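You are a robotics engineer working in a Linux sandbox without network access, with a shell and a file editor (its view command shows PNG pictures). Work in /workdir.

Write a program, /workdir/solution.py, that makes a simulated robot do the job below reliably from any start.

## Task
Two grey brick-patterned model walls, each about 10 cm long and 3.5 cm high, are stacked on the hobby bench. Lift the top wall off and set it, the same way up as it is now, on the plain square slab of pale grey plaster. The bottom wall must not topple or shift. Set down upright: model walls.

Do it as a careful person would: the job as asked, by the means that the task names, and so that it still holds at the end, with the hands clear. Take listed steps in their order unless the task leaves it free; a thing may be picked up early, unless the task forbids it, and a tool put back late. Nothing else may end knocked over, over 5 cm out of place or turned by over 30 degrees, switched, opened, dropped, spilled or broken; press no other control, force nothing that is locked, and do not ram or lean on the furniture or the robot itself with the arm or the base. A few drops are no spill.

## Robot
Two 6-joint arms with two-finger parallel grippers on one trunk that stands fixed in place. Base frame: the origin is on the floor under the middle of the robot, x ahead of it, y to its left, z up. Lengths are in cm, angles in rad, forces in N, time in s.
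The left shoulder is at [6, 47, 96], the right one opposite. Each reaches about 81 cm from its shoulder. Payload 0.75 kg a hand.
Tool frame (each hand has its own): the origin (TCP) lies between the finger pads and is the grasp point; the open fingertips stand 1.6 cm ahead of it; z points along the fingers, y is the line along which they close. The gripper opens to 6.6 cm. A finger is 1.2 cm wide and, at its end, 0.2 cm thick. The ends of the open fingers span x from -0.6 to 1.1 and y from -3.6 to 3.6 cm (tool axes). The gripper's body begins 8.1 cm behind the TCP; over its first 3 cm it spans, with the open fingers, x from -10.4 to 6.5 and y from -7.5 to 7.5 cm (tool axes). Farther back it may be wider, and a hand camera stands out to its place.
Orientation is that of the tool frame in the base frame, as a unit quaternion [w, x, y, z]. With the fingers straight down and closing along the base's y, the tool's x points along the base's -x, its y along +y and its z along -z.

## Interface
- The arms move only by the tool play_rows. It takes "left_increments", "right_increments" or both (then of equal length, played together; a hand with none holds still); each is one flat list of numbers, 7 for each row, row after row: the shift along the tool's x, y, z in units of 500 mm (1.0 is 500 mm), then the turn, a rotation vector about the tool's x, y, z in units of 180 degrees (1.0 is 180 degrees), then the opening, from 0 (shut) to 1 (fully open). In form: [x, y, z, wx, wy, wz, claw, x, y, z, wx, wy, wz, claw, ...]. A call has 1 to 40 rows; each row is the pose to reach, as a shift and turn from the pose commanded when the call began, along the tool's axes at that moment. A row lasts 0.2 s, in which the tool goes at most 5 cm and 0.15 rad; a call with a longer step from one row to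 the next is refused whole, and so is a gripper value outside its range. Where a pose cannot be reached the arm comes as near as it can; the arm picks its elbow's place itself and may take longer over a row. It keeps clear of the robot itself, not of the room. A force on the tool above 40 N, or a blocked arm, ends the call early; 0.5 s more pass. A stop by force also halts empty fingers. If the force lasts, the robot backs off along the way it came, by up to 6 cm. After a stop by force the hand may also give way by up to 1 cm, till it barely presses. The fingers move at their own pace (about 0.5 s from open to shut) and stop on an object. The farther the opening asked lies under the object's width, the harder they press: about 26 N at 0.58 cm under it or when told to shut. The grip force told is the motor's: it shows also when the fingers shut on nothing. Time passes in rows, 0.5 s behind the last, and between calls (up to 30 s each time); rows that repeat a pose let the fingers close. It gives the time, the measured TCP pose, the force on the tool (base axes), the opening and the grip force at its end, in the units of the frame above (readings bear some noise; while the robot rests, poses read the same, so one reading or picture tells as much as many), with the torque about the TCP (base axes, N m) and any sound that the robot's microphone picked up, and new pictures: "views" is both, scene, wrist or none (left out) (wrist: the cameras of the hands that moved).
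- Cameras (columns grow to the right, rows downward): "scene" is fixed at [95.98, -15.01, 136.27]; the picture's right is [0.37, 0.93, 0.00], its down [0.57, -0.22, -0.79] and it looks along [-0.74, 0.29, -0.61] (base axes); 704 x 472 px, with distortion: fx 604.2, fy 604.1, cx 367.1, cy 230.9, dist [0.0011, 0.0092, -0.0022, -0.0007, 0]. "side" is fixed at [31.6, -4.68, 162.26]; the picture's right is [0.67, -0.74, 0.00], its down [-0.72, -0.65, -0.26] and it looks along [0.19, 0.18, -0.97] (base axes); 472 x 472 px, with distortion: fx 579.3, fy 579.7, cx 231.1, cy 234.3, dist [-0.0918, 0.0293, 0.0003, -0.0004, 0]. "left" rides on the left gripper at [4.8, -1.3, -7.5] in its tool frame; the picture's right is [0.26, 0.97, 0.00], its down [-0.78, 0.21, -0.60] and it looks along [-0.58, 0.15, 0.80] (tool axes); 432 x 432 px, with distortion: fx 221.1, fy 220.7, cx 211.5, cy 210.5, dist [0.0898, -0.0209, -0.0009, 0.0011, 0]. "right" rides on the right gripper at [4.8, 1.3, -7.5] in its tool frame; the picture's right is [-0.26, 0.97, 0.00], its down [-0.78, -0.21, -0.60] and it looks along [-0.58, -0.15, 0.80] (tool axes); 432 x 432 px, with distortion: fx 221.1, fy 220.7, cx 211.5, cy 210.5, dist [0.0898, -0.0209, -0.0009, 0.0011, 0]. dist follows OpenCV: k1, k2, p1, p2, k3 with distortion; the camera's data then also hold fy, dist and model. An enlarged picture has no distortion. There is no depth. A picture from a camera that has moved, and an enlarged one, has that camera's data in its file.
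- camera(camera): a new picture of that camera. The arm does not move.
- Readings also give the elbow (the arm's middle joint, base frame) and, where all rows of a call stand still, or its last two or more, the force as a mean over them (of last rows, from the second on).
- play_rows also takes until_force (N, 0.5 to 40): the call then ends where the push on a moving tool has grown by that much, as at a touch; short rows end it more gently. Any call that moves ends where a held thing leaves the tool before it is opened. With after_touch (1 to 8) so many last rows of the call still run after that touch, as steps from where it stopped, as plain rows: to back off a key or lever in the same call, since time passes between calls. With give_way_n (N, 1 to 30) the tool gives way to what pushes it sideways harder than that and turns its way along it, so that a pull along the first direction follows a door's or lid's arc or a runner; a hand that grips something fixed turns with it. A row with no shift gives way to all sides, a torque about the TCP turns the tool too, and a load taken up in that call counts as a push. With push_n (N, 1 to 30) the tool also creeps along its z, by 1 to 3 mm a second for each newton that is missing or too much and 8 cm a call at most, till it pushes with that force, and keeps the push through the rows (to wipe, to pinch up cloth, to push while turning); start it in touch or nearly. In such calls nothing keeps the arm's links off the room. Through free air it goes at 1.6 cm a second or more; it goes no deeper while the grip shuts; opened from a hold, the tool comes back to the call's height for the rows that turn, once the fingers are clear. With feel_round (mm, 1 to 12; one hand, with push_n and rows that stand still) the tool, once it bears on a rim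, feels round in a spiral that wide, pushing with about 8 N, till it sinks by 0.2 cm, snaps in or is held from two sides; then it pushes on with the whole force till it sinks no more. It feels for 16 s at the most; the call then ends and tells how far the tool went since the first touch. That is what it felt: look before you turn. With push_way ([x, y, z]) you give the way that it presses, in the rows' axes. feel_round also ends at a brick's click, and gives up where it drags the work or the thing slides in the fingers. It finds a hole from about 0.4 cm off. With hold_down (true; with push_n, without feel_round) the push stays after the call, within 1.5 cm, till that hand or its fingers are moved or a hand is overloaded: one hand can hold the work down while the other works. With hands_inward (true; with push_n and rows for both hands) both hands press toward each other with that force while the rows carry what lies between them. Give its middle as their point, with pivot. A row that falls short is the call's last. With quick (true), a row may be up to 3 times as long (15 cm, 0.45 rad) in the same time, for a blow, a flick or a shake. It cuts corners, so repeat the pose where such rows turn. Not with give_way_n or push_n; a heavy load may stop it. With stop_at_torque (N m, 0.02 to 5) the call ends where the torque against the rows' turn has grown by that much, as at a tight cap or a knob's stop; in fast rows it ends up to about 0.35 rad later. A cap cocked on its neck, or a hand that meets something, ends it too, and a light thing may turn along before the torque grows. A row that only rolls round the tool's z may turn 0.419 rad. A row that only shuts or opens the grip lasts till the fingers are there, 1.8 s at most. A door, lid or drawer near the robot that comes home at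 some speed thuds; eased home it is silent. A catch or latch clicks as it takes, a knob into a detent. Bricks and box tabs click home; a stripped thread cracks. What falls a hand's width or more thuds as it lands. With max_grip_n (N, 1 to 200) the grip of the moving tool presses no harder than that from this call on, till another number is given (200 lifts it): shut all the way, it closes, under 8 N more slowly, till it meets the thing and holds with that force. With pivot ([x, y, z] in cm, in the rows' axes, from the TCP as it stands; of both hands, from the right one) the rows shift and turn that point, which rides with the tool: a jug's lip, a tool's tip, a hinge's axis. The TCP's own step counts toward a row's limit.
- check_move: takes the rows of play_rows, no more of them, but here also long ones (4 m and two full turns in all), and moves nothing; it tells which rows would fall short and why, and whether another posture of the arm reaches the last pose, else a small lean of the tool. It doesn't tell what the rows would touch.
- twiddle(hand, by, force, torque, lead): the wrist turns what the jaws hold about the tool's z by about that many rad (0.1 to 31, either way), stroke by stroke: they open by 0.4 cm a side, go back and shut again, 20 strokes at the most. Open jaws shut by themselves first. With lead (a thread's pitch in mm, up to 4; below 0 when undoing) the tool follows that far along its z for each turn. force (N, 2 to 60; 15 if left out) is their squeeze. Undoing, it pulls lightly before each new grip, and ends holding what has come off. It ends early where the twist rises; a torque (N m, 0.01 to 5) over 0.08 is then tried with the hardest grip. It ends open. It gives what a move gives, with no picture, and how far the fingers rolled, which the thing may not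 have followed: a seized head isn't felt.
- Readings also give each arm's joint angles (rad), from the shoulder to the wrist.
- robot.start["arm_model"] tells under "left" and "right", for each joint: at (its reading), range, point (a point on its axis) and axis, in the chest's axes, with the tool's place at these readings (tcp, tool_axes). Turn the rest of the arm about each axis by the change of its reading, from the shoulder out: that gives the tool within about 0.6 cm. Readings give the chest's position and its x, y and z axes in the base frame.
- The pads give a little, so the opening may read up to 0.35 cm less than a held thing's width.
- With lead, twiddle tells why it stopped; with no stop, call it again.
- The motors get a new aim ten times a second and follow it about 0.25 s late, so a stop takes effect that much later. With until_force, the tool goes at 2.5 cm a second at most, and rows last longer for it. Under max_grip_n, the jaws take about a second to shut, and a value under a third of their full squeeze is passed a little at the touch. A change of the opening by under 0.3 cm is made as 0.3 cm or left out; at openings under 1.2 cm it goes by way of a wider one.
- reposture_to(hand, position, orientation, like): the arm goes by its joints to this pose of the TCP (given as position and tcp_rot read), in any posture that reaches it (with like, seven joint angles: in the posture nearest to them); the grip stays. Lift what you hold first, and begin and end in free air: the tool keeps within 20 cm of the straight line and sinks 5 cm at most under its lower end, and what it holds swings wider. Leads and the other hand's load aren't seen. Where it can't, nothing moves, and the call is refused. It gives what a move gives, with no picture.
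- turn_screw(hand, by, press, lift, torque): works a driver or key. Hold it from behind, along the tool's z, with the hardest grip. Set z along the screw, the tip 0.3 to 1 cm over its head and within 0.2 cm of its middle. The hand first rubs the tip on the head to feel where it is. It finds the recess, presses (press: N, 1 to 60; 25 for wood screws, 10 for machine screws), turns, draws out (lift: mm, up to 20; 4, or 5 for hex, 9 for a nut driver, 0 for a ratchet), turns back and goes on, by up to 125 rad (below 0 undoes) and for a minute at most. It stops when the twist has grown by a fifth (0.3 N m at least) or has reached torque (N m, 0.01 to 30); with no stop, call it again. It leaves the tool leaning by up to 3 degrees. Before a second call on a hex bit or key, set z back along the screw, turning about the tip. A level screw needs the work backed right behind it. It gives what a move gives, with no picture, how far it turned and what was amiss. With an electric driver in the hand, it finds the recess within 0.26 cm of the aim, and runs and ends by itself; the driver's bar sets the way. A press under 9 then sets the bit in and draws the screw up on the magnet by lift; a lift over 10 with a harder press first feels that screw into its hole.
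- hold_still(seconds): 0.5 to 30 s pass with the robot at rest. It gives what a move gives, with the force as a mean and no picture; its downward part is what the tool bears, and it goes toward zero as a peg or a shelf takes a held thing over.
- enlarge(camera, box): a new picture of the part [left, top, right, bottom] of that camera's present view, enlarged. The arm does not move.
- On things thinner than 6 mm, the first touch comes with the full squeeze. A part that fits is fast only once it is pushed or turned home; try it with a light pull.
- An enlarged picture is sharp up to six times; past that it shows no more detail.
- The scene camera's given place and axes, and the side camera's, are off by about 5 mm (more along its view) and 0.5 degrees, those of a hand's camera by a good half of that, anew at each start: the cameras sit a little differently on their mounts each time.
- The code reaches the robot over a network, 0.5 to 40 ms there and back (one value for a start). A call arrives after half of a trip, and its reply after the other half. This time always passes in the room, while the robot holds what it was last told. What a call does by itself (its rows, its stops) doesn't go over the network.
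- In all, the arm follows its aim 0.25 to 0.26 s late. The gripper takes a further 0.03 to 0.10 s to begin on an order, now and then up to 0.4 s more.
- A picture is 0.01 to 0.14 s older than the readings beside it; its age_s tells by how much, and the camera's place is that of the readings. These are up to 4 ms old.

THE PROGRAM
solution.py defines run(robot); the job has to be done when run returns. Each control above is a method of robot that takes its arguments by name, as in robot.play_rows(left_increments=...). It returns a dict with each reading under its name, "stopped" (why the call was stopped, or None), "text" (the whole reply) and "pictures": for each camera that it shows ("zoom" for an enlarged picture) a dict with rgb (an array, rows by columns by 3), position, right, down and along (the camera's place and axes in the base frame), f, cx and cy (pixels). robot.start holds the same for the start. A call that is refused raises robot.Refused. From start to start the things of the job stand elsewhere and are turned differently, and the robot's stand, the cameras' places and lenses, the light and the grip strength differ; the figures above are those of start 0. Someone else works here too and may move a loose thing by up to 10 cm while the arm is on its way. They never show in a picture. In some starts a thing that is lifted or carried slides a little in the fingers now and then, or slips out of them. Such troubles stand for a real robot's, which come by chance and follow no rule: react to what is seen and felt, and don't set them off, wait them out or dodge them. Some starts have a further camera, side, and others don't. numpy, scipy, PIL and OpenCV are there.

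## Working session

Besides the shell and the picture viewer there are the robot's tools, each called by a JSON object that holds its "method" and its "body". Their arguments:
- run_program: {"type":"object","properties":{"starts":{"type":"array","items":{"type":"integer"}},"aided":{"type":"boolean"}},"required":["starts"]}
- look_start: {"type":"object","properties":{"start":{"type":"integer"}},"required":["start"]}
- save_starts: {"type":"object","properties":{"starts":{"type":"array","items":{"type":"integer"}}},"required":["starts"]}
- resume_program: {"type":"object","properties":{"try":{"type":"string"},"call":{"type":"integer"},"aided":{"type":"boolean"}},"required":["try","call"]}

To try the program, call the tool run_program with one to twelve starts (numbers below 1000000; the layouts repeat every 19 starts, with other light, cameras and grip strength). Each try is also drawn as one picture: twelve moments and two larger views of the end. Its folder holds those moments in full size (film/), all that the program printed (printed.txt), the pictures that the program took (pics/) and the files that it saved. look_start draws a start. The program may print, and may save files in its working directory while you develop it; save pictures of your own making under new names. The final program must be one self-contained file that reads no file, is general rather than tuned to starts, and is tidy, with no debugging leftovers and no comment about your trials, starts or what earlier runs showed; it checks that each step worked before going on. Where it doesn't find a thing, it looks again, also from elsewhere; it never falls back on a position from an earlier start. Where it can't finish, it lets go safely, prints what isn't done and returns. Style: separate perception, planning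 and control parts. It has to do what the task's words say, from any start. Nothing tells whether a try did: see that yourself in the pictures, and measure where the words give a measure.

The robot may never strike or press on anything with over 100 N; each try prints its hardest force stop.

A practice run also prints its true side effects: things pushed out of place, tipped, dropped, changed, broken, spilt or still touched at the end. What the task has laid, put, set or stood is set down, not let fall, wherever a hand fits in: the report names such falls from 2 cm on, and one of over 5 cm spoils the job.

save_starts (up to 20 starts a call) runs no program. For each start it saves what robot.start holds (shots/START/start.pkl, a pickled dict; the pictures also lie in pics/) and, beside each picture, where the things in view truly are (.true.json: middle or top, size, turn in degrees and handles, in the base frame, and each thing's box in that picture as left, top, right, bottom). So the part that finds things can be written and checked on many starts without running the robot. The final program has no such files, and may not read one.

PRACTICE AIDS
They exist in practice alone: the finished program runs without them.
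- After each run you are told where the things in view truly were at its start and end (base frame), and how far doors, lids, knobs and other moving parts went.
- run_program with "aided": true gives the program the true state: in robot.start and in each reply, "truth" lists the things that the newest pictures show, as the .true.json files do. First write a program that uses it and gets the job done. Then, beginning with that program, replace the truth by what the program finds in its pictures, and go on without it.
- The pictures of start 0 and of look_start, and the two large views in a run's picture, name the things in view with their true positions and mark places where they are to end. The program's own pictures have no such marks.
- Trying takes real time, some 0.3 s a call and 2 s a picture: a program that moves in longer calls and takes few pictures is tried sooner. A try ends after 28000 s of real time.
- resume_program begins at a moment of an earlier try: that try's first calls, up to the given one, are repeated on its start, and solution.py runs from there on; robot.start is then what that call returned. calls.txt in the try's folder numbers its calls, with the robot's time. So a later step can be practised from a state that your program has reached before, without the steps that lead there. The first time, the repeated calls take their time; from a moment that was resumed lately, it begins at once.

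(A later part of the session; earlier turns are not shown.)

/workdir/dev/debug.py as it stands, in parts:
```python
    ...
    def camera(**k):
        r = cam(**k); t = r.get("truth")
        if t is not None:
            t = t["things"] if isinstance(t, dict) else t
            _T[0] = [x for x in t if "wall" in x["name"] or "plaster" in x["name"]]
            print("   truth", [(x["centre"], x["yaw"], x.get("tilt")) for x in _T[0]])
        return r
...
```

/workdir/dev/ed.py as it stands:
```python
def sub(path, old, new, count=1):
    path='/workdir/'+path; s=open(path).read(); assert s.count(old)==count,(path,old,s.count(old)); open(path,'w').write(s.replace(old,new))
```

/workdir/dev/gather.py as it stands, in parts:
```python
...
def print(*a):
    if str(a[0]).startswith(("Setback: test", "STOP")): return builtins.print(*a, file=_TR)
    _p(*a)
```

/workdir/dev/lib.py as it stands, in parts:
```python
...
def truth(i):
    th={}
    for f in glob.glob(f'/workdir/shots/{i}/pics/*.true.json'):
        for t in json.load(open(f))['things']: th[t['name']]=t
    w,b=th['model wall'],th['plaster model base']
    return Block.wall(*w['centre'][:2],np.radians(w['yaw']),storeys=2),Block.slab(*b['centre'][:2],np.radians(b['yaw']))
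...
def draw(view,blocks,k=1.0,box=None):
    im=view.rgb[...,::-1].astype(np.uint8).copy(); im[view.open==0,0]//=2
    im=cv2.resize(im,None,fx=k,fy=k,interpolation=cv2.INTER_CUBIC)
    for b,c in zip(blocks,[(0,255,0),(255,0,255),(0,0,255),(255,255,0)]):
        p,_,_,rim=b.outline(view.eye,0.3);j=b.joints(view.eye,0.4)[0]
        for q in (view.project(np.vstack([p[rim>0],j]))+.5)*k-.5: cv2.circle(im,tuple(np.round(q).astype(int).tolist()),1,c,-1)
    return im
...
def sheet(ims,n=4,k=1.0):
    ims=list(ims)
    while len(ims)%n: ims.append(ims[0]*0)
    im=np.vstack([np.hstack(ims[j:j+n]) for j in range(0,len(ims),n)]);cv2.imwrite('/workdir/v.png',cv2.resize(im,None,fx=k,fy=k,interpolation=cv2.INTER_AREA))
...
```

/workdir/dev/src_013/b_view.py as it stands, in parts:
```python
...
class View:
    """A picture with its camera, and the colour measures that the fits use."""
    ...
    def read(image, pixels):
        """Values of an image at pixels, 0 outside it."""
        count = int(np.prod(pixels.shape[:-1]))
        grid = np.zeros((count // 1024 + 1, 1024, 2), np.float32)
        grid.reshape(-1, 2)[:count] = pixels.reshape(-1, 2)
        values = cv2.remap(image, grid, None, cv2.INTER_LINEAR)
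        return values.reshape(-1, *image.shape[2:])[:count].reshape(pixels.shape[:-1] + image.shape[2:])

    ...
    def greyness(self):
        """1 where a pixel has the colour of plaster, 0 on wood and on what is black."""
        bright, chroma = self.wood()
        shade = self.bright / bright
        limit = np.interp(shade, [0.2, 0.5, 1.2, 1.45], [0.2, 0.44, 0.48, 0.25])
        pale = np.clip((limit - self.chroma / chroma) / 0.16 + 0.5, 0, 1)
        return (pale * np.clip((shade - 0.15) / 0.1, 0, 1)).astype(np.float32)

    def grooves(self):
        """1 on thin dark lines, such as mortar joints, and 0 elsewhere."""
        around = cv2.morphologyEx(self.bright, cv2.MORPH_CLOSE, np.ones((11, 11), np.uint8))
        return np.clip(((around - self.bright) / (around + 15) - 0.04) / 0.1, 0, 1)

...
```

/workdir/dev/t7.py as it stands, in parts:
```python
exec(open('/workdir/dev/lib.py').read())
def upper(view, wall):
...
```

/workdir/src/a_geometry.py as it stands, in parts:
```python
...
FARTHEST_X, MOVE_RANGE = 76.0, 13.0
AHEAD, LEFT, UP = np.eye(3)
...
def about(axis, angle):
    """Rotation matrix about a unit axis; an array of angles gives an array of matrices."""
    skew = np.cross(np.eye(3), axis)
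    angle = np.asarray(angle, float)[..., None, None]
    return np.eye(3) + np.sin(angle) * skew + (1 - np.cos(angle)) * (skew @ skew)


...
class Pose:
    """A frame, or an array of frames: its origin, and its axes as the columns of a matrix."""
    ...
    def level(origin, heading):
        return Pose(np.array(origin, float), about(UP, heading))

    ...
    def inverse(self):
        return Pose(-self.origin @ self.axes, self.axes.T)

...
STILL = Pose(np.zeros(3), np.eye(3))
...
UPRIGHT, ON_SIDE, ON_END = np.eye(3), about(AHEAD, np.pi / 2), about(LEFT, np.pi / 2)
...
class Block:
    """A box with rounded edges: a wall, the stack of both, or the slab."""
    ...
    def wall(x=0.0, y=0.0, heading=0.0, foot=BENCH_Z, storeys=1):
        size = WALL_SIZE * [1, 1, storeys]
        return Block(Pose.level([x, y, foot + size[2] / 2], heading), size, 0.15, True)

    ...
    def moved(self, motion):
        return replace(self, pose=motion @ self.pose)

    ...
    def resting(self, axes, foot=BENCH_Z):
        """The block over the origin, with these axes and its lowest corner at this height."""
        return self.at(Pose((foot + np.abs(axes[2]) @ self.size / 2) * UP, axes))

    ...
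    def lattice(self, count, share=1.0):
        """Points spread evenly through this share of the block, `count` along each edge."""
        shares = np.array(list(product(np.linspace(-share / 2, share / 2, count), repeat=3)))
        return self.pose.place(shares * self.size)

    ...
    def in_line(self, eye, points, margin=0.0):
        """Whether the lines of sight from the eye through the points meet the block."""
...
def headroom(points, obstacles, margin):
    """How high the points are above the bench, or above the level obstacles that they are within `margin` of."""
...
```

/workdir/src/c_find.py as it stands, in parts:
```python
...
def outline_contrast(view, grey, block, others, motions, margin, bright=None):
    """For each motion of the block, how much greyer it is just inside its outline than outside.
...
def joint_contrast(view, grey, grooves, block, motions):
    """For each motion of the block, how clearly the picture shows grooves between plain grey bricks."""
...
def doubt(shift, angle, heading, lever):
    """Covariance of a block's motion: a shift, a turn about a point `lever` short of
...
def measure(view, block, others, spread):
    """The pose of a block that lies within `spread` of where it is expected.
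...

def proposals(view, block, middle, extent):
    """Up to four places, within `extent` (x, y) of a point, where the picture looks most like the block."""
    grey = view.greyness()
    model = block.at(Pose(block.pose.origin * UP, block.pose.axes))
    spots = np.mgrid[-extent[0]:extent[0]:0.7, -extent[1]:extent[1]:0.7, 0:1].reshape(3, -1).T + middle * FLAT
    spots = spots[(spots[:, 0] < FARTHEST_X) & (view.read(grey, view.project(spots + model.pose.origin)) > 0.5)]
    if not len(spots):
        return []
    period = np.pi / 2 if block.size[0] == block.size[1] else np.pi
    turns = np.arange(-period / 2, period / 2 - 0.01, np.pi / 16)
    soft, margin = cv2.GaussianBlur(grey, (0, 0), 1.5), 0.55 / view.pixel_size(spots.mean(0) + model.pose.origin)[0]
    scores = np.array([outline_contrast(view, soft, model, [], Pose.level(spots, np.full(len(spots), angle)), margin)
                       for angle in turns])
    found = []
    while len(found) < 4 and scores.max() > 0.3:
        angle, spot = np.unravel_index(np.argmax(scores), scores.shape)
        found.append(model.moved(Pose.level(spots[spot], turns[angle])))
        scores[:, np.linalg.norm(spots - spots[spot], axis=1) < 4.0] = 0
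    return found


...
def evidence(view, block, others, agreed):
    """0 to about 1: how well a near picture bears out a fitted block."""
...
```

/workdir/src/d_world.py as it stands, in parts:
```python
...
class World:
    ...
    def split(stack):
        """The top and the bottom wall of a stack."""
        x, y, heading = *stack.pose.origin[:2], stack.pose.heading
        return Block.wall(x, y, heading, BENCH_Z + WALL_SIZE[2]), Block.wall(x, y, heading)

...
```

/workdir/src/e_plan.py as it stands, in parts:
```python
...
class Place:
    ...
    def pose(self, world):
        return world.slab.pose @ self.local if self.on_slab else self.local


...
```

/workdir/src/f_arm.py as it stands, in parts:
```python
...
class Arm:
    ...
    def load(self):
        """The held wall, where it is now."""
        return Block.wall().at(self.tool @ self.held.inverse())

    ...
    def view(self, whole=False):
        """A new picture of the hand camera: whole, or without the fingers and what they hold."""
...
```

```bash
cd /workdir && for r in 013_start54 013_start70; do echo == $r; grep -B14 -A3 "left the tool" runs/$r/trace.txt | grep -v "search\|evidence\|truth" | cut -c1-200 | head -22; done; grep -H "^leg" runs/01[1-5]*/printed.txt | awk '{ if ($(NF-3)+0 >= 0.8) print }' | cut -c1-130; ls -d runs/01[1-5]* | wc -l
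```

```text
== 013_start54
  t=30.6 grip 4.037758040957279: width 3.99 force 0.0 at [63.23 10.55 85.99]
  t=31.9 grip 0.0: width 2.09 force 31.1 at [63.23 10.55 85.99]
  t=33.8 left rows 5 at [63.15 10.47 88.03] err [-0.08 -0.08 -0.26] dq [ 2  3  1 -1 -2  3] way [ 1 -1 -1 -1  1  1] mid [  0 -28  -7   5   0   0] slack 2.6 F [-0.3, 0.6, -8.3] w 2.09 
   measure#12 wall shift [-0.09  0.02 -2.07] turn [ 0.19 -0.13  0.27] agreed 0.72
  place 15.994316554653013 False [54.  -1.2 81.8] -82.50000000000001
  t=39.0 left rows 17 at [53.77 -0.31 86.77] err [-0.07  0.04 -0.2 ] dq [ 1 -2  9  1 -8 -1] way [ 1 -1  1  1 -1  1] mid [ -1 -27 -14   4   6   1] slack 4.7 F [15.7, -9.8, -8.0] w 2.05 
   measure#13 wall shift [-0.12  0.07 -0.53] turn [ 1.6   1.1  -1.05] agreed 0.77
  t=40.7 left rows 1 at [53.92 -0.43 86.5 ] err [ 0.03 -0.11  0.03] dq [ 1  3 -8 -4  2  3] way [ 1 -1  1  1 -1 -1] mid [ -1 -29  -8   8   5  -1] slack 5.4 F [23.7, -16.1, -7.6] w 2.05 
   measure#14 wall shift [-0.02  0.   -0.13] turn [ 0.27  0.26 -0.23] agreed 0.75
  t=41.9 left rows 1 at [53.95 -0.41 86.65] err [ 0.06 -0.09  0.55] dq [  1  -2 -20 -29  17  30] way [ 1 -1  1  1 -1 -1] mid [ -1 -29  -8   8   5  -1] slack 5.5 F [-9.9, 7.1, -0.1] w 0.0 stopped in ro
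STOP stopped in row 1 (left hand): the held thing left the tool; the commanded pose is now the measured one slack 5.3 w 0.0
Setback: stopped in row 1 (left hand): the held thing left the tool; the commanded pose is now the measured one.
  t=42.7 sync left moved [-0.04 -0.01  0.  ] None
  t=44.2 grip 6.6: width 6.57 force 0.0 at [53.91 -0.42 86.69]
  t=46.5 left rows 7 at [53.52  2.4  93.81] err [ 0.04 -0.04 -0.19] dq [-1  7 -6  3  5 -1] way [-1 -1  1 -1  1  1] mid [  0 -34  -4   5   1  -1] slack 6.3 F [19.6, -15.1, -4.9] w 6.57 
== 013_start70
  grasp right far True tilt 60 off 0.7 skew -15
  t=23.0 right rows 6 at [57.94  3.18 85.62] err [-0.12 -0.01 -0.38] dq [  2   4   0 -12   1   8] way [ 1  1 -1 -1  1  1] mid [  1 -29  -7  11  -3  -2] slack 2.0 F [-26.6, -17.9, 5.5] w 6.59 
  t=24.2 right rows 1 at [57.94  3.3  85.9 ] err [-0.11  0.11 -0.1 ] dq [ 2  5 -7 -5  5 11] way [ 1 -1 -1  1  1 -1] mid [  1 -33  -1  14  -6 -10] slack 2.0 F [-5.8, -2.7, -5.4] w 6.59 
   measure#11 stack shift [-0.04 -0.05 -0.16] turn [0.1  0.29 0.12] agreed 0.86
  t=25.7 right rows 1 at [58.04  3.19 86.22] err [0.01 0.06 0.22] dq [  0  -2   0  11   1 -10] way [-1 -1  1  1  1 -1] mid [  1 -31  -2   6  -6  -2] slack 2.0 F [25.1, 17.3, -7.1] w 6.59 
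  t=26.9 right rows 1 at [58.05  3.06 85.95] err [ 0.02 -0.08 -0.05] dq [ 0 -2  3 -3 -1  2] way [-1 -1  1 -1  1  1] mid [  1 -31  -4   9  -5  -4] slack 2.0 F [27.1, 17.4, -8.4] w 6.59 
  t=28.2 grip 4.247197551196598: width 4.3 force 0.1 at [58.07  3.07 86.09]
  t=29.5 grip 0.0: width 2.09 force 33.5 at [58.01  3.04 86.05]
  t=31.4 right rows 5 at [57.96  3.   88.22] err [-0.05 -0.04 -0.14] dq [ 0 -1  6  2 -1 -5] way [-1 -1 -1 -1  1  1] mid [  1 -30  -9   7  -4   0] slack 1.9 F [3.8, 3.8, -9.5] w 2.09 
   measure#12 wall shift [0.09 0.01 0.19] turn [0.11 0.18 1.8 ] agreed 0.90
  place 0.27709946913433736 True [ 62.12 -19.09  83.6 ] 59.99999999999999
  t=35.8 right rows 28 at [59.64 -7.02 88.51] err [-1.6  13.7   1.95] dq [ 226  124 -320 -225  -16  320] way [-1 -1 -1 -1  1  1] mid [  1 -30  -9   7  -4   0] slack 12.6 F [-4.0, -2.3, -0.5] w 0.0 sto
STOP stopped in row 14 (right hand): the held thing left the tool; the commanded pose is now the measured one slack 7.3 w 0.0
Setback: stopped in row 14 (right hand): the held thing left the tool; the commanded pose is now the measured one.
  t=36.5 sync right moved [-0.01 -0.02 -0.03] None
  t=38.1 grip 6.6: width 6.59 force 0.1 at [59.71 -7.04 88.53]
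  t=40.1 right rows 5 at [58.76 -9.03 94.1 ] err [-0.03  0.19  0.1 ] dq [ 3  1 -3  4 -1 -3] way [-1 -1  1 -1  1  1] mid [ -1 -31  -6   5  -3   2] slack 8.5 F [23.5, 9.7, -5.2] w 6.59 
runs/011_start5/printed.txt:leg: left far False tilt 54 off 0.0 skew 19 | slid 0.8 cm 6 deg
runs/012_start23/printed.txt:leg: left far False tilt 48 off 0.0 skew 0 | slid 1.6 cm 8 deg
runs/012_start26/printed.txt:leg: right far True tilt 60 off 0.7 skew -15 | slid 0.8 cm 7 deg
runs/012_start31/printed.txt:leg: right far True tilt 60 off 0.7 skew -12 | slid 0.9 cm 7 deg
runs/012_start33/printed.txt:leg: left far False tilt 60 off 0.7 skew 0 | slid 1.1 cm 4 deg
runs/013_start66/printed.txt:leg: left far False tilt 51 off 0.0 skew 6 | slid 2.3 cm 1 deg
runs/013_start67/printed.txt:leg: left far False tilt 42 off 0.0 skew 0 | slid 1.6 cm 4 deg
runs/013_start68/printed.txt:leg: left far False tilt 42 off 0.0 skew 0 | slid 0.9 cm 1 deg
runs/013_start71/printed.txt:leg: left far False tilt 57 off 0.7 skew 0 | slid 1.4 cm 2 deg
runs/015_start54/printed.txt:leg: right span 2.2 tilt 45 off -0.0 skew -19 | slid 1.0 cm 7 deg
runs/015_start70/printed.txt:leg: right span 2.2 tilt 60 off 0.7 skew -15 | slid 1.4 cm 1 deg
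34
```

```bash
cd /workdir && cat > dev/when.py <<'E'
import sys,re,ast,numpy as np
for r in sys.argv[1:]:
    print('==',r); L=open(f'runs/{r}/trace.txt').read().split('\n'); last=None; li=0
    for i,l in enumerate(L):
        if l.startswith('   truth'):
            T=ast.literal_eval(l[9:])
            if len(T)<3: continue
            b=T[-1]
            if last and (np.linalg.norm(np.subtract(b[0],last[0]))>.35 or abs(b[1]-last[1])>3):
                print(' base',last,'->',b,'wall',T[0])
                for x in L[li+1:i]:
                    if not x.startswith('   '): print('     ',re.sub(r'dq .*slack','slack',x)[:150])
            last=b; li=i
E
python3 dev/when.py 018_start4 018_start17 018_start18
```

```text
== 018_start4
 base ([58.0, 7.0, 81.8], -90.0, 0) -> ([63.2, 7.0, 81.8], -46.0, 0) wall ([54.6, 1.2, 84.3], -111.0, 0)
        t=114.9 right rows 1 at [54.44  0.34 82.83] err [0.18 0.01 0.18] slack 5.0 F [19.4, 15.6, -7.9] w 6.59 
        t=116.0 right rows 1 at [54.28  0.4  82.9 ] err [0.02 0.07 0.25] slack 5.0 F [11.6, 9.4, -6.4] w 6.59 
        t=117.1 right rows 1 at [54.1   0.25 82.36] err [-0.16 -0.08 -0.29] slack 5.0 F [-15.8, -11.5, 3.1] w 6.59 
        t=118.5 grip 4.875516081914556: width 4.88 force 0.1 at [54.2   0.16 82.36]
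        t=119.8 grip 0.0: width 2.07 force 32.8 at [54.18  0.17 82.29]
        t=121.7 right rows 5 at [54.18  0.18 84.67] err [-0.    0.01  0.09] slack 4.9 F [5.5, 4.7, -8.3] w 2.07 
== 018_start17
 base ([58.0, 14.9, 81.8], -90.0, 0) -> ([58.3, 15.0, 81.8], -86.0, 0) wall ([52.7, 13.0, 81.1], -71.0, 90)
        place 18.190840469432437 False [54.   0.  81.8] -82.50000000000001
        t=38.0 left rows 6 at [57.99 11.07 88.81] err [0.2  0.03 0.01] slack 5.3 F [20.4, -8.0, -5.1] w 2.11 
        t=39.5 grip 6.6: width 6.59 force 0.0 at [57.92 10.97 88.81]
      Setback: test drop.
        t=40.7 grip 6.6: width 6.59 force 0.0 at [57.93 10.96 88.87]
        t=42.6 left rows 5 at [57.62 12.63 93.6 ] err [-0.27 -0.05 -0.4 ] slack 5.0 F [0.9, -1.9, -8.2] w 6.59 
        t=43.9 left rows 2 at [57.58 13.05 95.07] err [-0.03 -0.05  0.07] slack 4.9 F [-2.2, 0.3, -9.1] w 6.59 
        t=50.3 left rows 27 at [ 32.8   41.96 106.91] err [-0.17 -0.03  0.89] slack 21.0 F [13.4, -3.0, 5.1] w 6.59 
 base ([58.3, 15.0, 81.8], -86.0, 0) -> ([59.2, 15.1, 81.8], -95.0, 0) wall ([52.9, 15.3, 81.1], -131.0, 90)
        place 70.44338750167155 False [54.   7.2 85. ] 97.49999999999999
        t=94.9 left rows 12 at [51.34 10.03 89.63] err [0.09 0.06 0.11] slack 10.7 F [-5.5, 8.6, 1.8] w 3.47 
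        t=98.0 left rows 11 at [51.81  9.42 89.57] err [-0.05 -0.06 -0.19] slack 1.2 F [-22.7, 26.0, -2.2] w 3.47 
        t=99.3 grip 6.6: width 6.59 force 0.1 at [51.84  9.38 89.66]
      Setback: test drop.
        t=100.5 grip 6.6: width 6.59 force 0.0 at [51.85  9.37 89.69]
        t=102.2 left rows 4 at [51.14  8.78 94.4 ] err [-0.02  0.01  0.4 ] slack 0.2 F [-6.0, 7.0, -5.4] w 6.59 
        t=103.3 left rows 1 at [50.98  8.95 94.18] err [ 0.08  0.08 -0.82] slack 0.2 F [11.7, -13.1, -4.3] w 6.59 
        t=111.3 left rows 35 at [ 32.54  41.97 106.26] err [-0.45 -0.01  0.25] slack 21.0 F [13.4, -2.2, 7.3] w 6.59 
 base ([59.2, 15.1, 81.8], -95.0, 0) -> ([60.1, 14.8, 81.8], -103.0, 0) wall ([53.1, 15.3, 83.5], -154.0, 90)
        t=156.5 grip 6.275516081914557: width 6.28 force 0.1 at [54.17 12.99 82.59]
        t=158.2 grip 0.0: width 3.47 force 30.2 at [54.21 12.95 82.65]
        t=160.1 left rows 5 at [54.23 12.97 84.96] err [0.03 0.02 0.01] slack 9.4 F [0.2, -0.3, -10.4] w 3.47 
== 018_start18
 base ([53.5, 10.1, 81.8], -93.0, 0) -> ([53.3, 11.1, 81.8], -96.0, 0) wall ([55.0, -1.3, 81.1], 150.0, 90)
        place 12.853327468073772 False [53.  0. 85.] -105.00000000000001
        t=104.2 left rows 19 at [59.4   7.31 89.26] err [ 4.45  4.72 -0.8 ] slack 5.6 F [-20.9, 21.5, -3.9] w 3.52 stopped in row 6 (left hand): the force o
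      STOP stopped in row 6 (left hand): the force on the tool passed its limit at 40 N (the readings are from after the stop); the commanded pose is now th
        t=104.9 sync left moved [-0.04 -0.08  0.1 ] None
        t=106.5 left rows 17 at [59.4   7.13 89.19] err [ 4.45  4.54 -0.87] slack 5.6 F [-4.4, 4.6, -2.2] w 3.52 stopped in row 6 (left hand): the force on 
      STOP stopped in row 6 (left hand): the force on the tool passed its limit at 40 N (the readings are from after the stop); the commanded pose is now th
        t=107.3 sync left moved [ 0.02 -0.01 -0.07] None
        t=108.8 left rows 15 at [58.99  6.73 89.29] err [ 4.03  4.13 -0.77] slack 5.6 F [-14.2, 17.0, -2.9] w 3.52 stopped in row 5 (left hand): the force o
      STOP stopped in row 5 (left hand): the force on the tool passed its limit at 40 N (the readings are from after the stop); the commanded pose is now th
        t=109.6 sync left moved [-0.01 -0.03 -0.09] None
        t=115.3 left rows 14 at [55.1   2.48 90.49] err [ 0.08 -0.13  0.37] slack 5.6 F [16.9, -22.8, -6.0] w 3.52 
        t=118.6 left rows 11 at [53.34  5.03 92.77] err [0.14 0.04 1.86] slack 0.2 F [-13.8, 15.7, -4.0] w 3.52 
        t=120.5 grip 6.6: width 6.59 force 0.1 at [53.32  5.02 93.31]
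      Setback: test drop.
        t=121.6 grip 6.6: width 6.59 force 0.0 at [53.33  5.   93.31]
        t=123.0 left rows 2 at [52.97  5.22 92.71] err [-0.07  0.1  -1.29] slack 0.2 F [15.9, -17.0, -1.5] w 6.59 
        t=124.3 left rows 2 at [52.    5.44 94.6 ] err [-0.26  0.17 -0.4 ] slack 0.2 F [-7.9, 11.7, -7.4] w 6.59 
        t=131.9 left rows 33 at [ 33.15  42.04 106.72] err [0.15 0.02 0.71] slack 19.8 F [14.6, -3.7, 6.5] w 6.59 
```

```bash
cd /workdir && awk '/fell to \[54.7/,/t=121.7/' runs/018_start4/trace.txt | sed 's/dq .*slack/slack/' | cut -c1-190 | grep -v "search\|evidence" | tail -32; ls runs/018_start4/film; python3 - <<'E'
import glob,cv2,numpy as np,pickle
L=[x for x in pickle.load(open('runs/018_start4/log.pkl','rb')) if x['kind']=='measure']
t=[(x['n'],x['truth'][-1]['centre']) for x in L]
k=[n for n,c in t if c[0]>60][0]
ims=[cv2.imread(f'runs/018_start4/m{n:02d}.jpg') for n in range(k-4,k+2)]
cv2.imwrite('v.png',np.vstack([np.hstack(ims[:3]),np.hstack(ims[3:])]))
E
```

```text
  grasp right span 2.2 tilt 45 off -0.0 skew -24
  t=98.5 left rows 16 at [ 32.99  41.99 106.41] err [-0.01 -0.03  0.44] slack 19.6 F [11.5, -2.9, 3.6] w 6.59 
  t=103.8 right rows 22 at [50.76 -9.27 89.33] err [-0.05 -0.24 -1.32] slack 12.3 F [-12.1, -9.3, 3.2] w 6.59 
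   truth [([54.7, 1.1, 81.8], -87.0, 0), ([65.1, -11.2, 80.9], -128.0, 0), ([58.0, 7.0, 81.8], -90.0, 0)]
   truth [([54.7, 1.1, 81.8], -87.0, 0), ([65.1, -11.2, 80.9], -128.0, 0), ([58.0, 7.0, 81.8], -90.0, 0)]
   truth [([54.7, 1.1, 81.8], -87.0, 0), ([65.1, -11.2, 80.9], -128.0, 0), ([58.0, 7.0, 81.8], -90.0, 0)]
   measure#17 wall shift [-1.1  -0.33 -0.74] turn [-2.44 -0.13  2.61] agreed 0.75
   measure#18 wall shift [-0.02  0.75 -0.72] turn [-2.26 -0.49  2.68] agreed 0.75
   measure#19 wall shift [0.17 0.2  0.28] turn [ 0.52 -0.32 -0.65] agreed 0.25
   measure#20 wall shift [-1.95 -3.76 -0.96] turn [-1.91  1.51  3.55] agreed 0.77
     flex right [-0.22  0.   -0.23] [ 0.59 -2.24  2.07] q [ 0.85  0.59 -1.24] True
  grasp right span 2.2 tilt 45 off -0.0 skew -24
  t=108.0 right rows 7 at [53.32 -2.58 85.8 ] err [-0.04 -0.07 -0.35] slack 7.1 F [-16.8, -12.2, 2.7] w 6.59 
   truth [([54.7, 1.1, 81.8], -87.0, 0), ([65.1, -11.2, 80.9], -128.0, 0), ([58.0, 7.0, 81.8], -90.0, 0)]
   measure#21 wall shift [-0.   -0.01 -0.06] turn [ 0.02 -1.09  0.01] agreed 0.74
   measure#22 wall shift [-0.3  -0.3  -0.06] turn [-0.01 -0.9   0.03] agreed 0.74
   measure#23 wall shift [0.14 0.36 0.07] turn [-1.02  0.04 -2.69] agreed 0.47
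   measure#24 wall shift [-0.52 -0.18  0.01] turn [-0.46  0.55  7.51] agreed 0.36
   measure#25 wall shift [ 0.53 -0.03 -0.51] turn [-0.29 -1.01  2.96] agreed 0.43
     flex right [-0.28  0.   -0.29] [-0.15 -1.87  2.78] q [ 0.7   0.63 -1.08] True
  grasp right span 2.2 tilt 45 off -0.0 skew -24
  t=112.3 right rows 6 at [54.2   0.36 82.48] err [-0.13  0.06 -0.16] slack 5.0 F [-16.8, -14.5, 3.8] w 6.59 
  t=113.4 right rows 1 at [54.45  0.4  82.74] err [0.12 0.1  0.09] slack 5.0 F [12.5, 10.4, -7.4] w 6.59 
   truth [([54.7, 1.1, 81.8], -87.0, 0), ([65.1, -11.2, 80.9], -128.0, 0), ([58.0, 7.0, 81.8], -90.0, 0)]
   measure#26 wall shift [-0.07  0.03 -0.03] turn [-0.08  0.07  0.2 ] agreed 0.79
     flex right [-0.29  0.   -0.31] [-0.   -1.97  2.88] q [ 0.67  0.59 -1.03] True
  t=114.9 right rows 1 at [54.44  0.34 82.83] err [0.18 0.01 0.18] slack 5.0 F [19.4, 15.6, -7.9] w 6.59 
  t=116.0 right rows 1 at [54.28  0.4  82.9 ] err [0.02 0.07 0.25] slack 5.0 F [11.6, 9.4, -6.4] w 6.59 
  t=117.1 right rows 1 at [54.1   0.25 82.36] err [-0.16 -0.08 -0.29] slack 5.0 F [-15.8, -11.5, 3.1] w 6.59 
  t=118.5 grip 4.875516081914556: width 4.88 force 0.1 at [54.2   0.16 82.36]
  t=119.8 grip 0.0: width 2.07 force 32.8 at [54.18  0.17 82.29]
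  t=121.7 right rows 5 at [54.18  0.18 84.67] err [-0.    0.01  0.09] slack 4.9 F [5.5, 4.7, -8.3] w 2.07 
00_0s.png
01_15s.png
02_27s.png
03_39s.png
04_59s.png
05_73s.png
06_89s.png
07_104s.png
08_122s.png
09_139s.png
10_161s.png
11_179s.png
```

View /workdir/v.png

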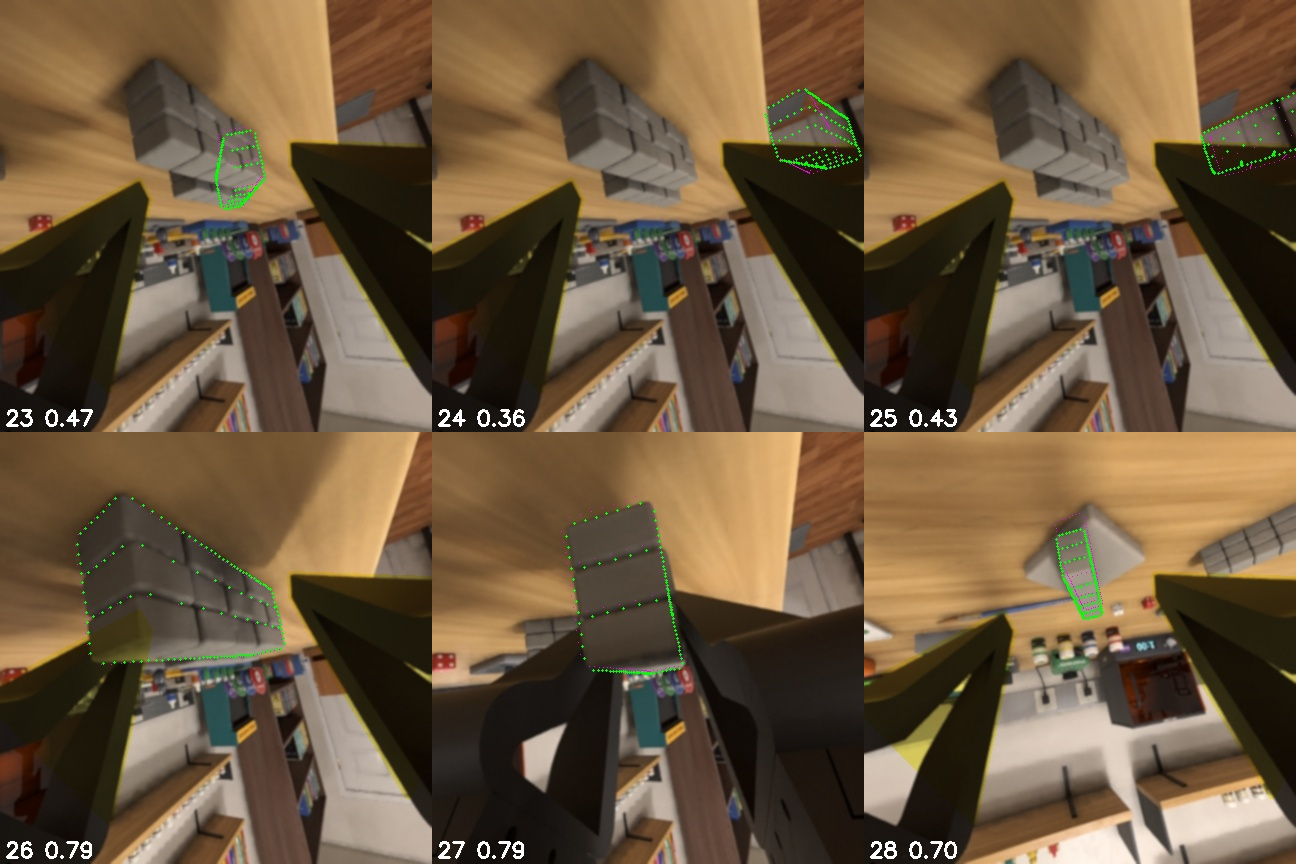

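```bash
cd /workdir
cat >> dev/lib.py <<'E'
def unpack(o):
    cam=Pose(*o['camera']);v=View(dict(rgb=o['rgb'],right=cam.axes[:,0],down=cam.axes[:,1],along=cam.axes[:,2],position=cam.origin,f=o['focal'][0],fy=o['focal'][1],cx=o['centre'][0],cy=o['centre'][1],dist=o['dist']))
    v.open=o['open'].copy(); return v
def gathered(pattern='018'):
    for f in sorted(glob.glob(f'/workdir/runs/{pattern}_start*/log.pkl')):
        for k,o in enumerate(x for x in pickle.load(open(f,'rb')) if x['kind']=='gather'):
            if o['wall']['centre'][2]>79: yield f.split('start')[1].split('/')[0]+'.'+str(k),o,[Block(Pose(a,b),c,d,e) for a,b,c,d,e in o['blocks']]
E
python3 - <<'E'
exec(open('dev/lib.py').read())
ims=[]
for name,o,B in gathered():
    for cam,full,z in o['views']:
        v=unpack(z); im=draw(v,B[1:]); h,w=im.shape[:2]; m=min(h,w)
        im=cv2.resize(im[(h-m)//2:(h+m)//2,(w-m)//2:(w+m)//2],(170,170),interpolation=cv2.INTER_AREA); cv2.putText(im,name+cam[:2],(3,165),0,.5,(255,255,255),1); ims.append(im)
print(len(ims)); sheet(ims,9)
E
```

```text
72
```

View /workdir/v.png

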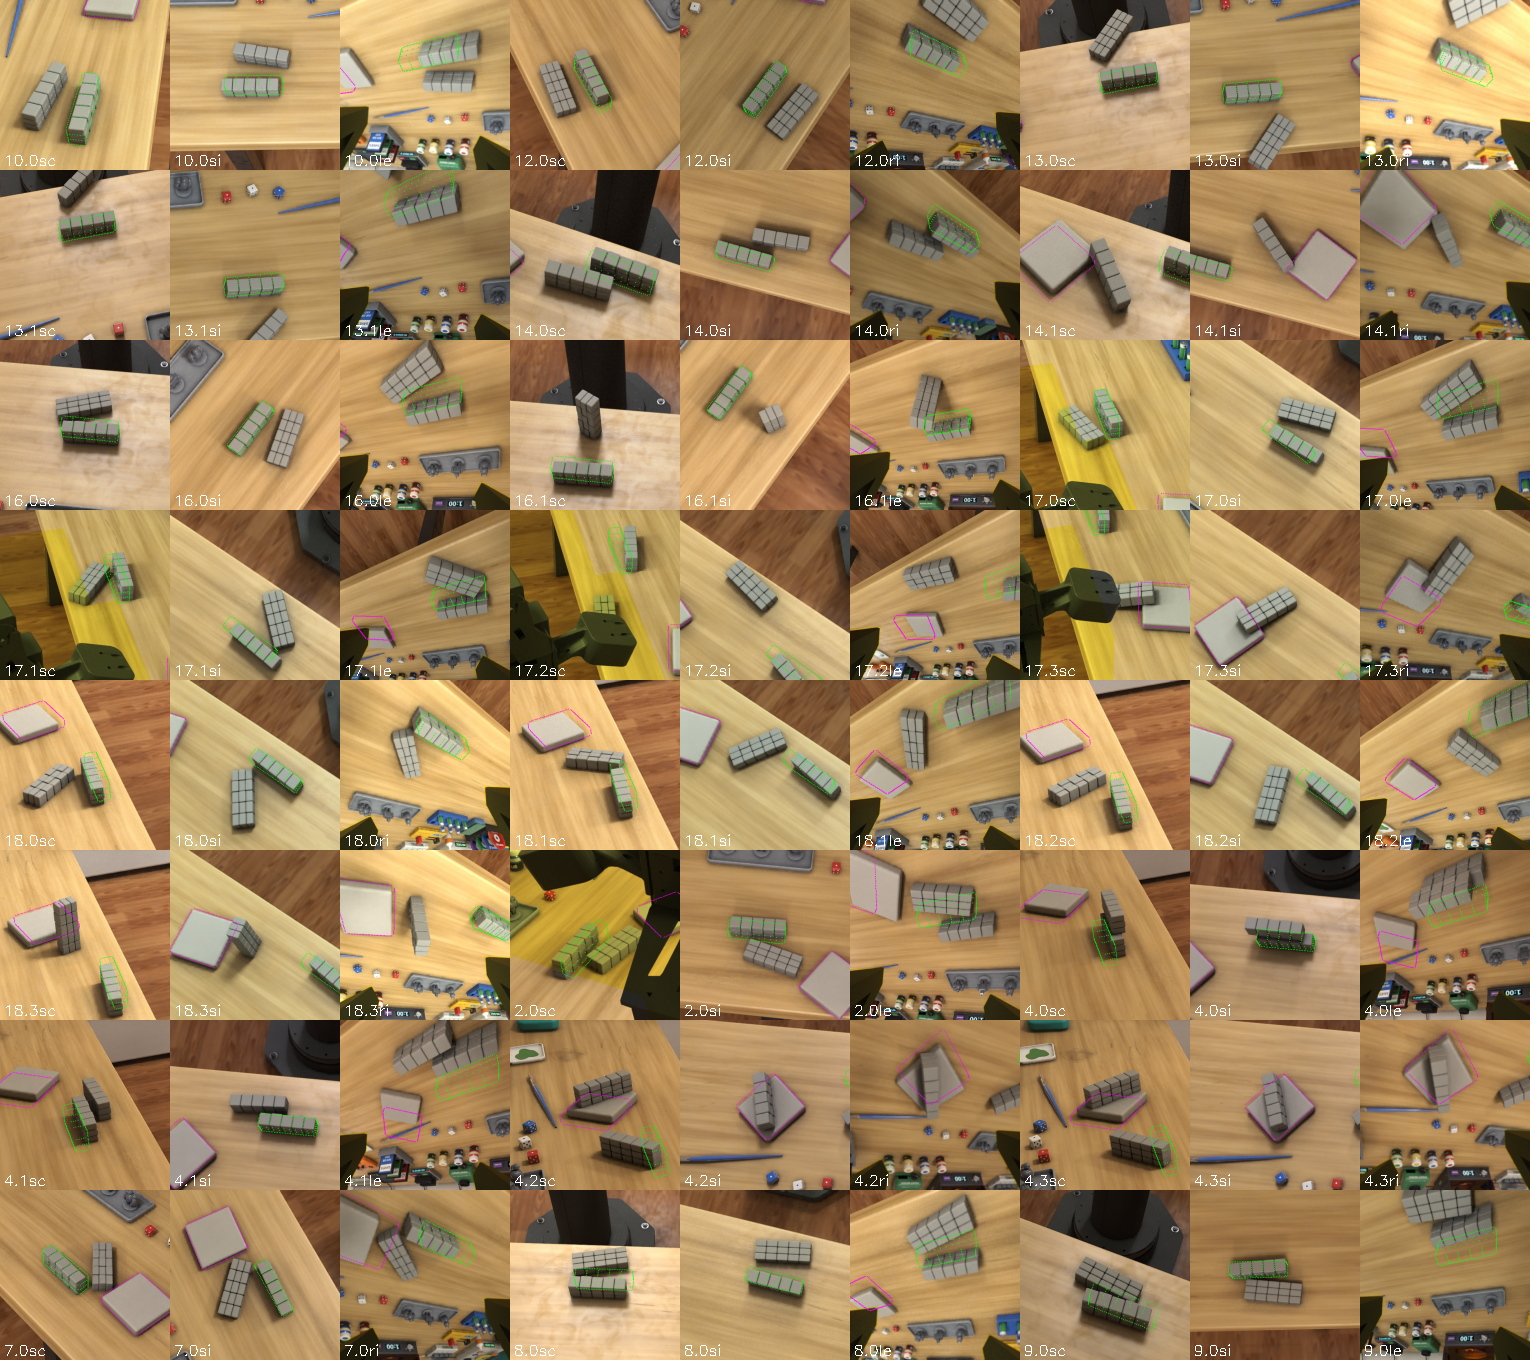

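```bash
cd /workdir && python3 - <<'E'
import sys; sys.path.insert(0,'dev')
from ed import sub
sub('src/c_find.py','''def proposals(view, block, middle, extent):
    """Up to four places, within `extent` (x, y) of a point, where the picture looks most like the block."""
''','''def proposals(view, block, middle, extent, others=()):
    """Up to four places, within `extent` (x, y) of a point, where the picture looks most like the block.
    Where it may be seen against other blocks, its outline has to show by brightness too."""
''')
sub('src/c_find.py','''    scores = np.array([outline_contrast(view, soft, model, [], Pose.level(spots, np.full(len(spots), angle)), margin)
                       for angle in turns])''','''    motions = [Pose.level(spots, np.full(len(spots), angle)) for angle in turns]
    scores = np.array([outline_contrast(view, soft, model, others, motion, margin, view.bright if others else None)
                       for motion in motions])''')
E
sed -n '/^def outline_contrast/,/^def joint_contrast/p' src/c_find.py | head -20
cat > dev/t8.py <<'E'
exec(open('/workdir/dev/lib.py').read())
from multiprocessing import Pool
def register(view, blocks):
    for block in blocks:
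        others=[b for b in blocks if b is not block]
        motion, agreed = measure(view, block, others, doubt(0.8, 0.04, 0.03, block.pose.origin - view.eye))
        e=evidence(view, block.moved(motion), others, agreed)
        if e > 0.65: view.camera = motion.inverse() @ view.camera
def job(a):
    name,cam,z,B,t=a; t0=time.time(); v=unpack(z); last,base,slab=B; others=[base,slab]
    register(v,[slab,base]); out=[]
    spread = np.diag([1.0, 1.0, 0.6, 0.1, 0.1, 0.12]) ** 2
    G=[]
    for k,axes in enumerate((UPRIGHT, ON_SIDE, ON_END)):
        G+=[(f'bench{k}',g) for g in proposals(v,Block.wall().resting(axes),last.pose.origin,(MOVE_RANGE,)*2,others)]
        if k<2:
            for b in others: G+=[(f'on{int(b.bricks)}{k}',g) for g in proposals(v,Block.wall().resting(axes,b.top),b.pose.origin,(5,5),others)]
            for p in (-.3,.3): G+=[(f'prop{k}',g) for g in proposals(v,Block.wall().resting(about(LEFT,p)@axes),last.pose.origin,(MOVE_RANGE,)*2,others)]
    t1=time.time(); grey,gr=v.greyness(),v.grooves()
    for tag,g in G:
        m,ag=measure(v,g,others,spread); w=g.moved(m)
        out.append(dict(tag=tag,pose=(w.pose.origin,w.pose.axes),ag=ag,ev=evidence(v,w,others,ag),jc=float(np.ravel(joint_contrast(v,grey,gr,w,STILL[None]))[0]),head=headroom(w.lattice(7),others,-.5),cover=base.in_line(v.eye,w.lattice(5,.9),.2).mean()))
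    return dict(name=name,cam=cam,camera=(v.camera.origin,v.camera.axes),out=out,t=(t1-t0,time.time()-t1))
if __name__=='__main__':
    A=[(name,cam,z,B,o['wall']) for name,o,B in gathered() for cam,full,z in o['views']]
    with Pool(2) as p: R=p.map(job,A,1)
    pickle.dump(R,open('/workdir/dev/t8.pkl','wb')); print(np.mean([r['t'] for r in R],0))
E
time OMP_NUM_THREADS=1 python3 dev/t8.py
```

```text
def outline_contrast(view, grey, block, others, motions, margin, bright=None):
    """For each motion of the block, how much greyer it is just inside its outline than outside.
    Given the picture's brightness, a step in that counts too."""
    eyes = np.einsum("nji,nj->ni", motions.axes, view.eye - motions.origin)[:, None]
    points, _, normals, rim = block.outline(eyes, 1.4 if bright is None else 0.9)
    step = normals * margin * np.linalg.norm(points - eyes, axis=-1, keepdims=True) / view.focal[0]
    inner, outer = (view.project(motions.place(points + side * step)) for side in (-1, 1))
    valid = view.sees(inner) & view.sees(outer)
    within = view.read(grey, inner)
    contrast = within - view.read(grey, outer)
    for other in others:
        contrast = np.where(other.in_line(eyes, points + step), 0.5 * within, contrast)
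    if bright is not None:
        a, b = view.read(bright, inner), view.read(bright, outer)
        contrast = contrast + 0.4 * within * np.minimum(np.abs(a - b) / (a + b + 30) / 0.12, 1)
    return (np.where(valid, contrast, 0.3) * rim).sum(1) / np.maximum(rim.sum(1), 1e-6)


def joint_contrast(view, grey, grooves, block, motions):
[ 1.9  13.25]
real	9m10.548s
user	17m18.023s
sys	0m42.806s
```

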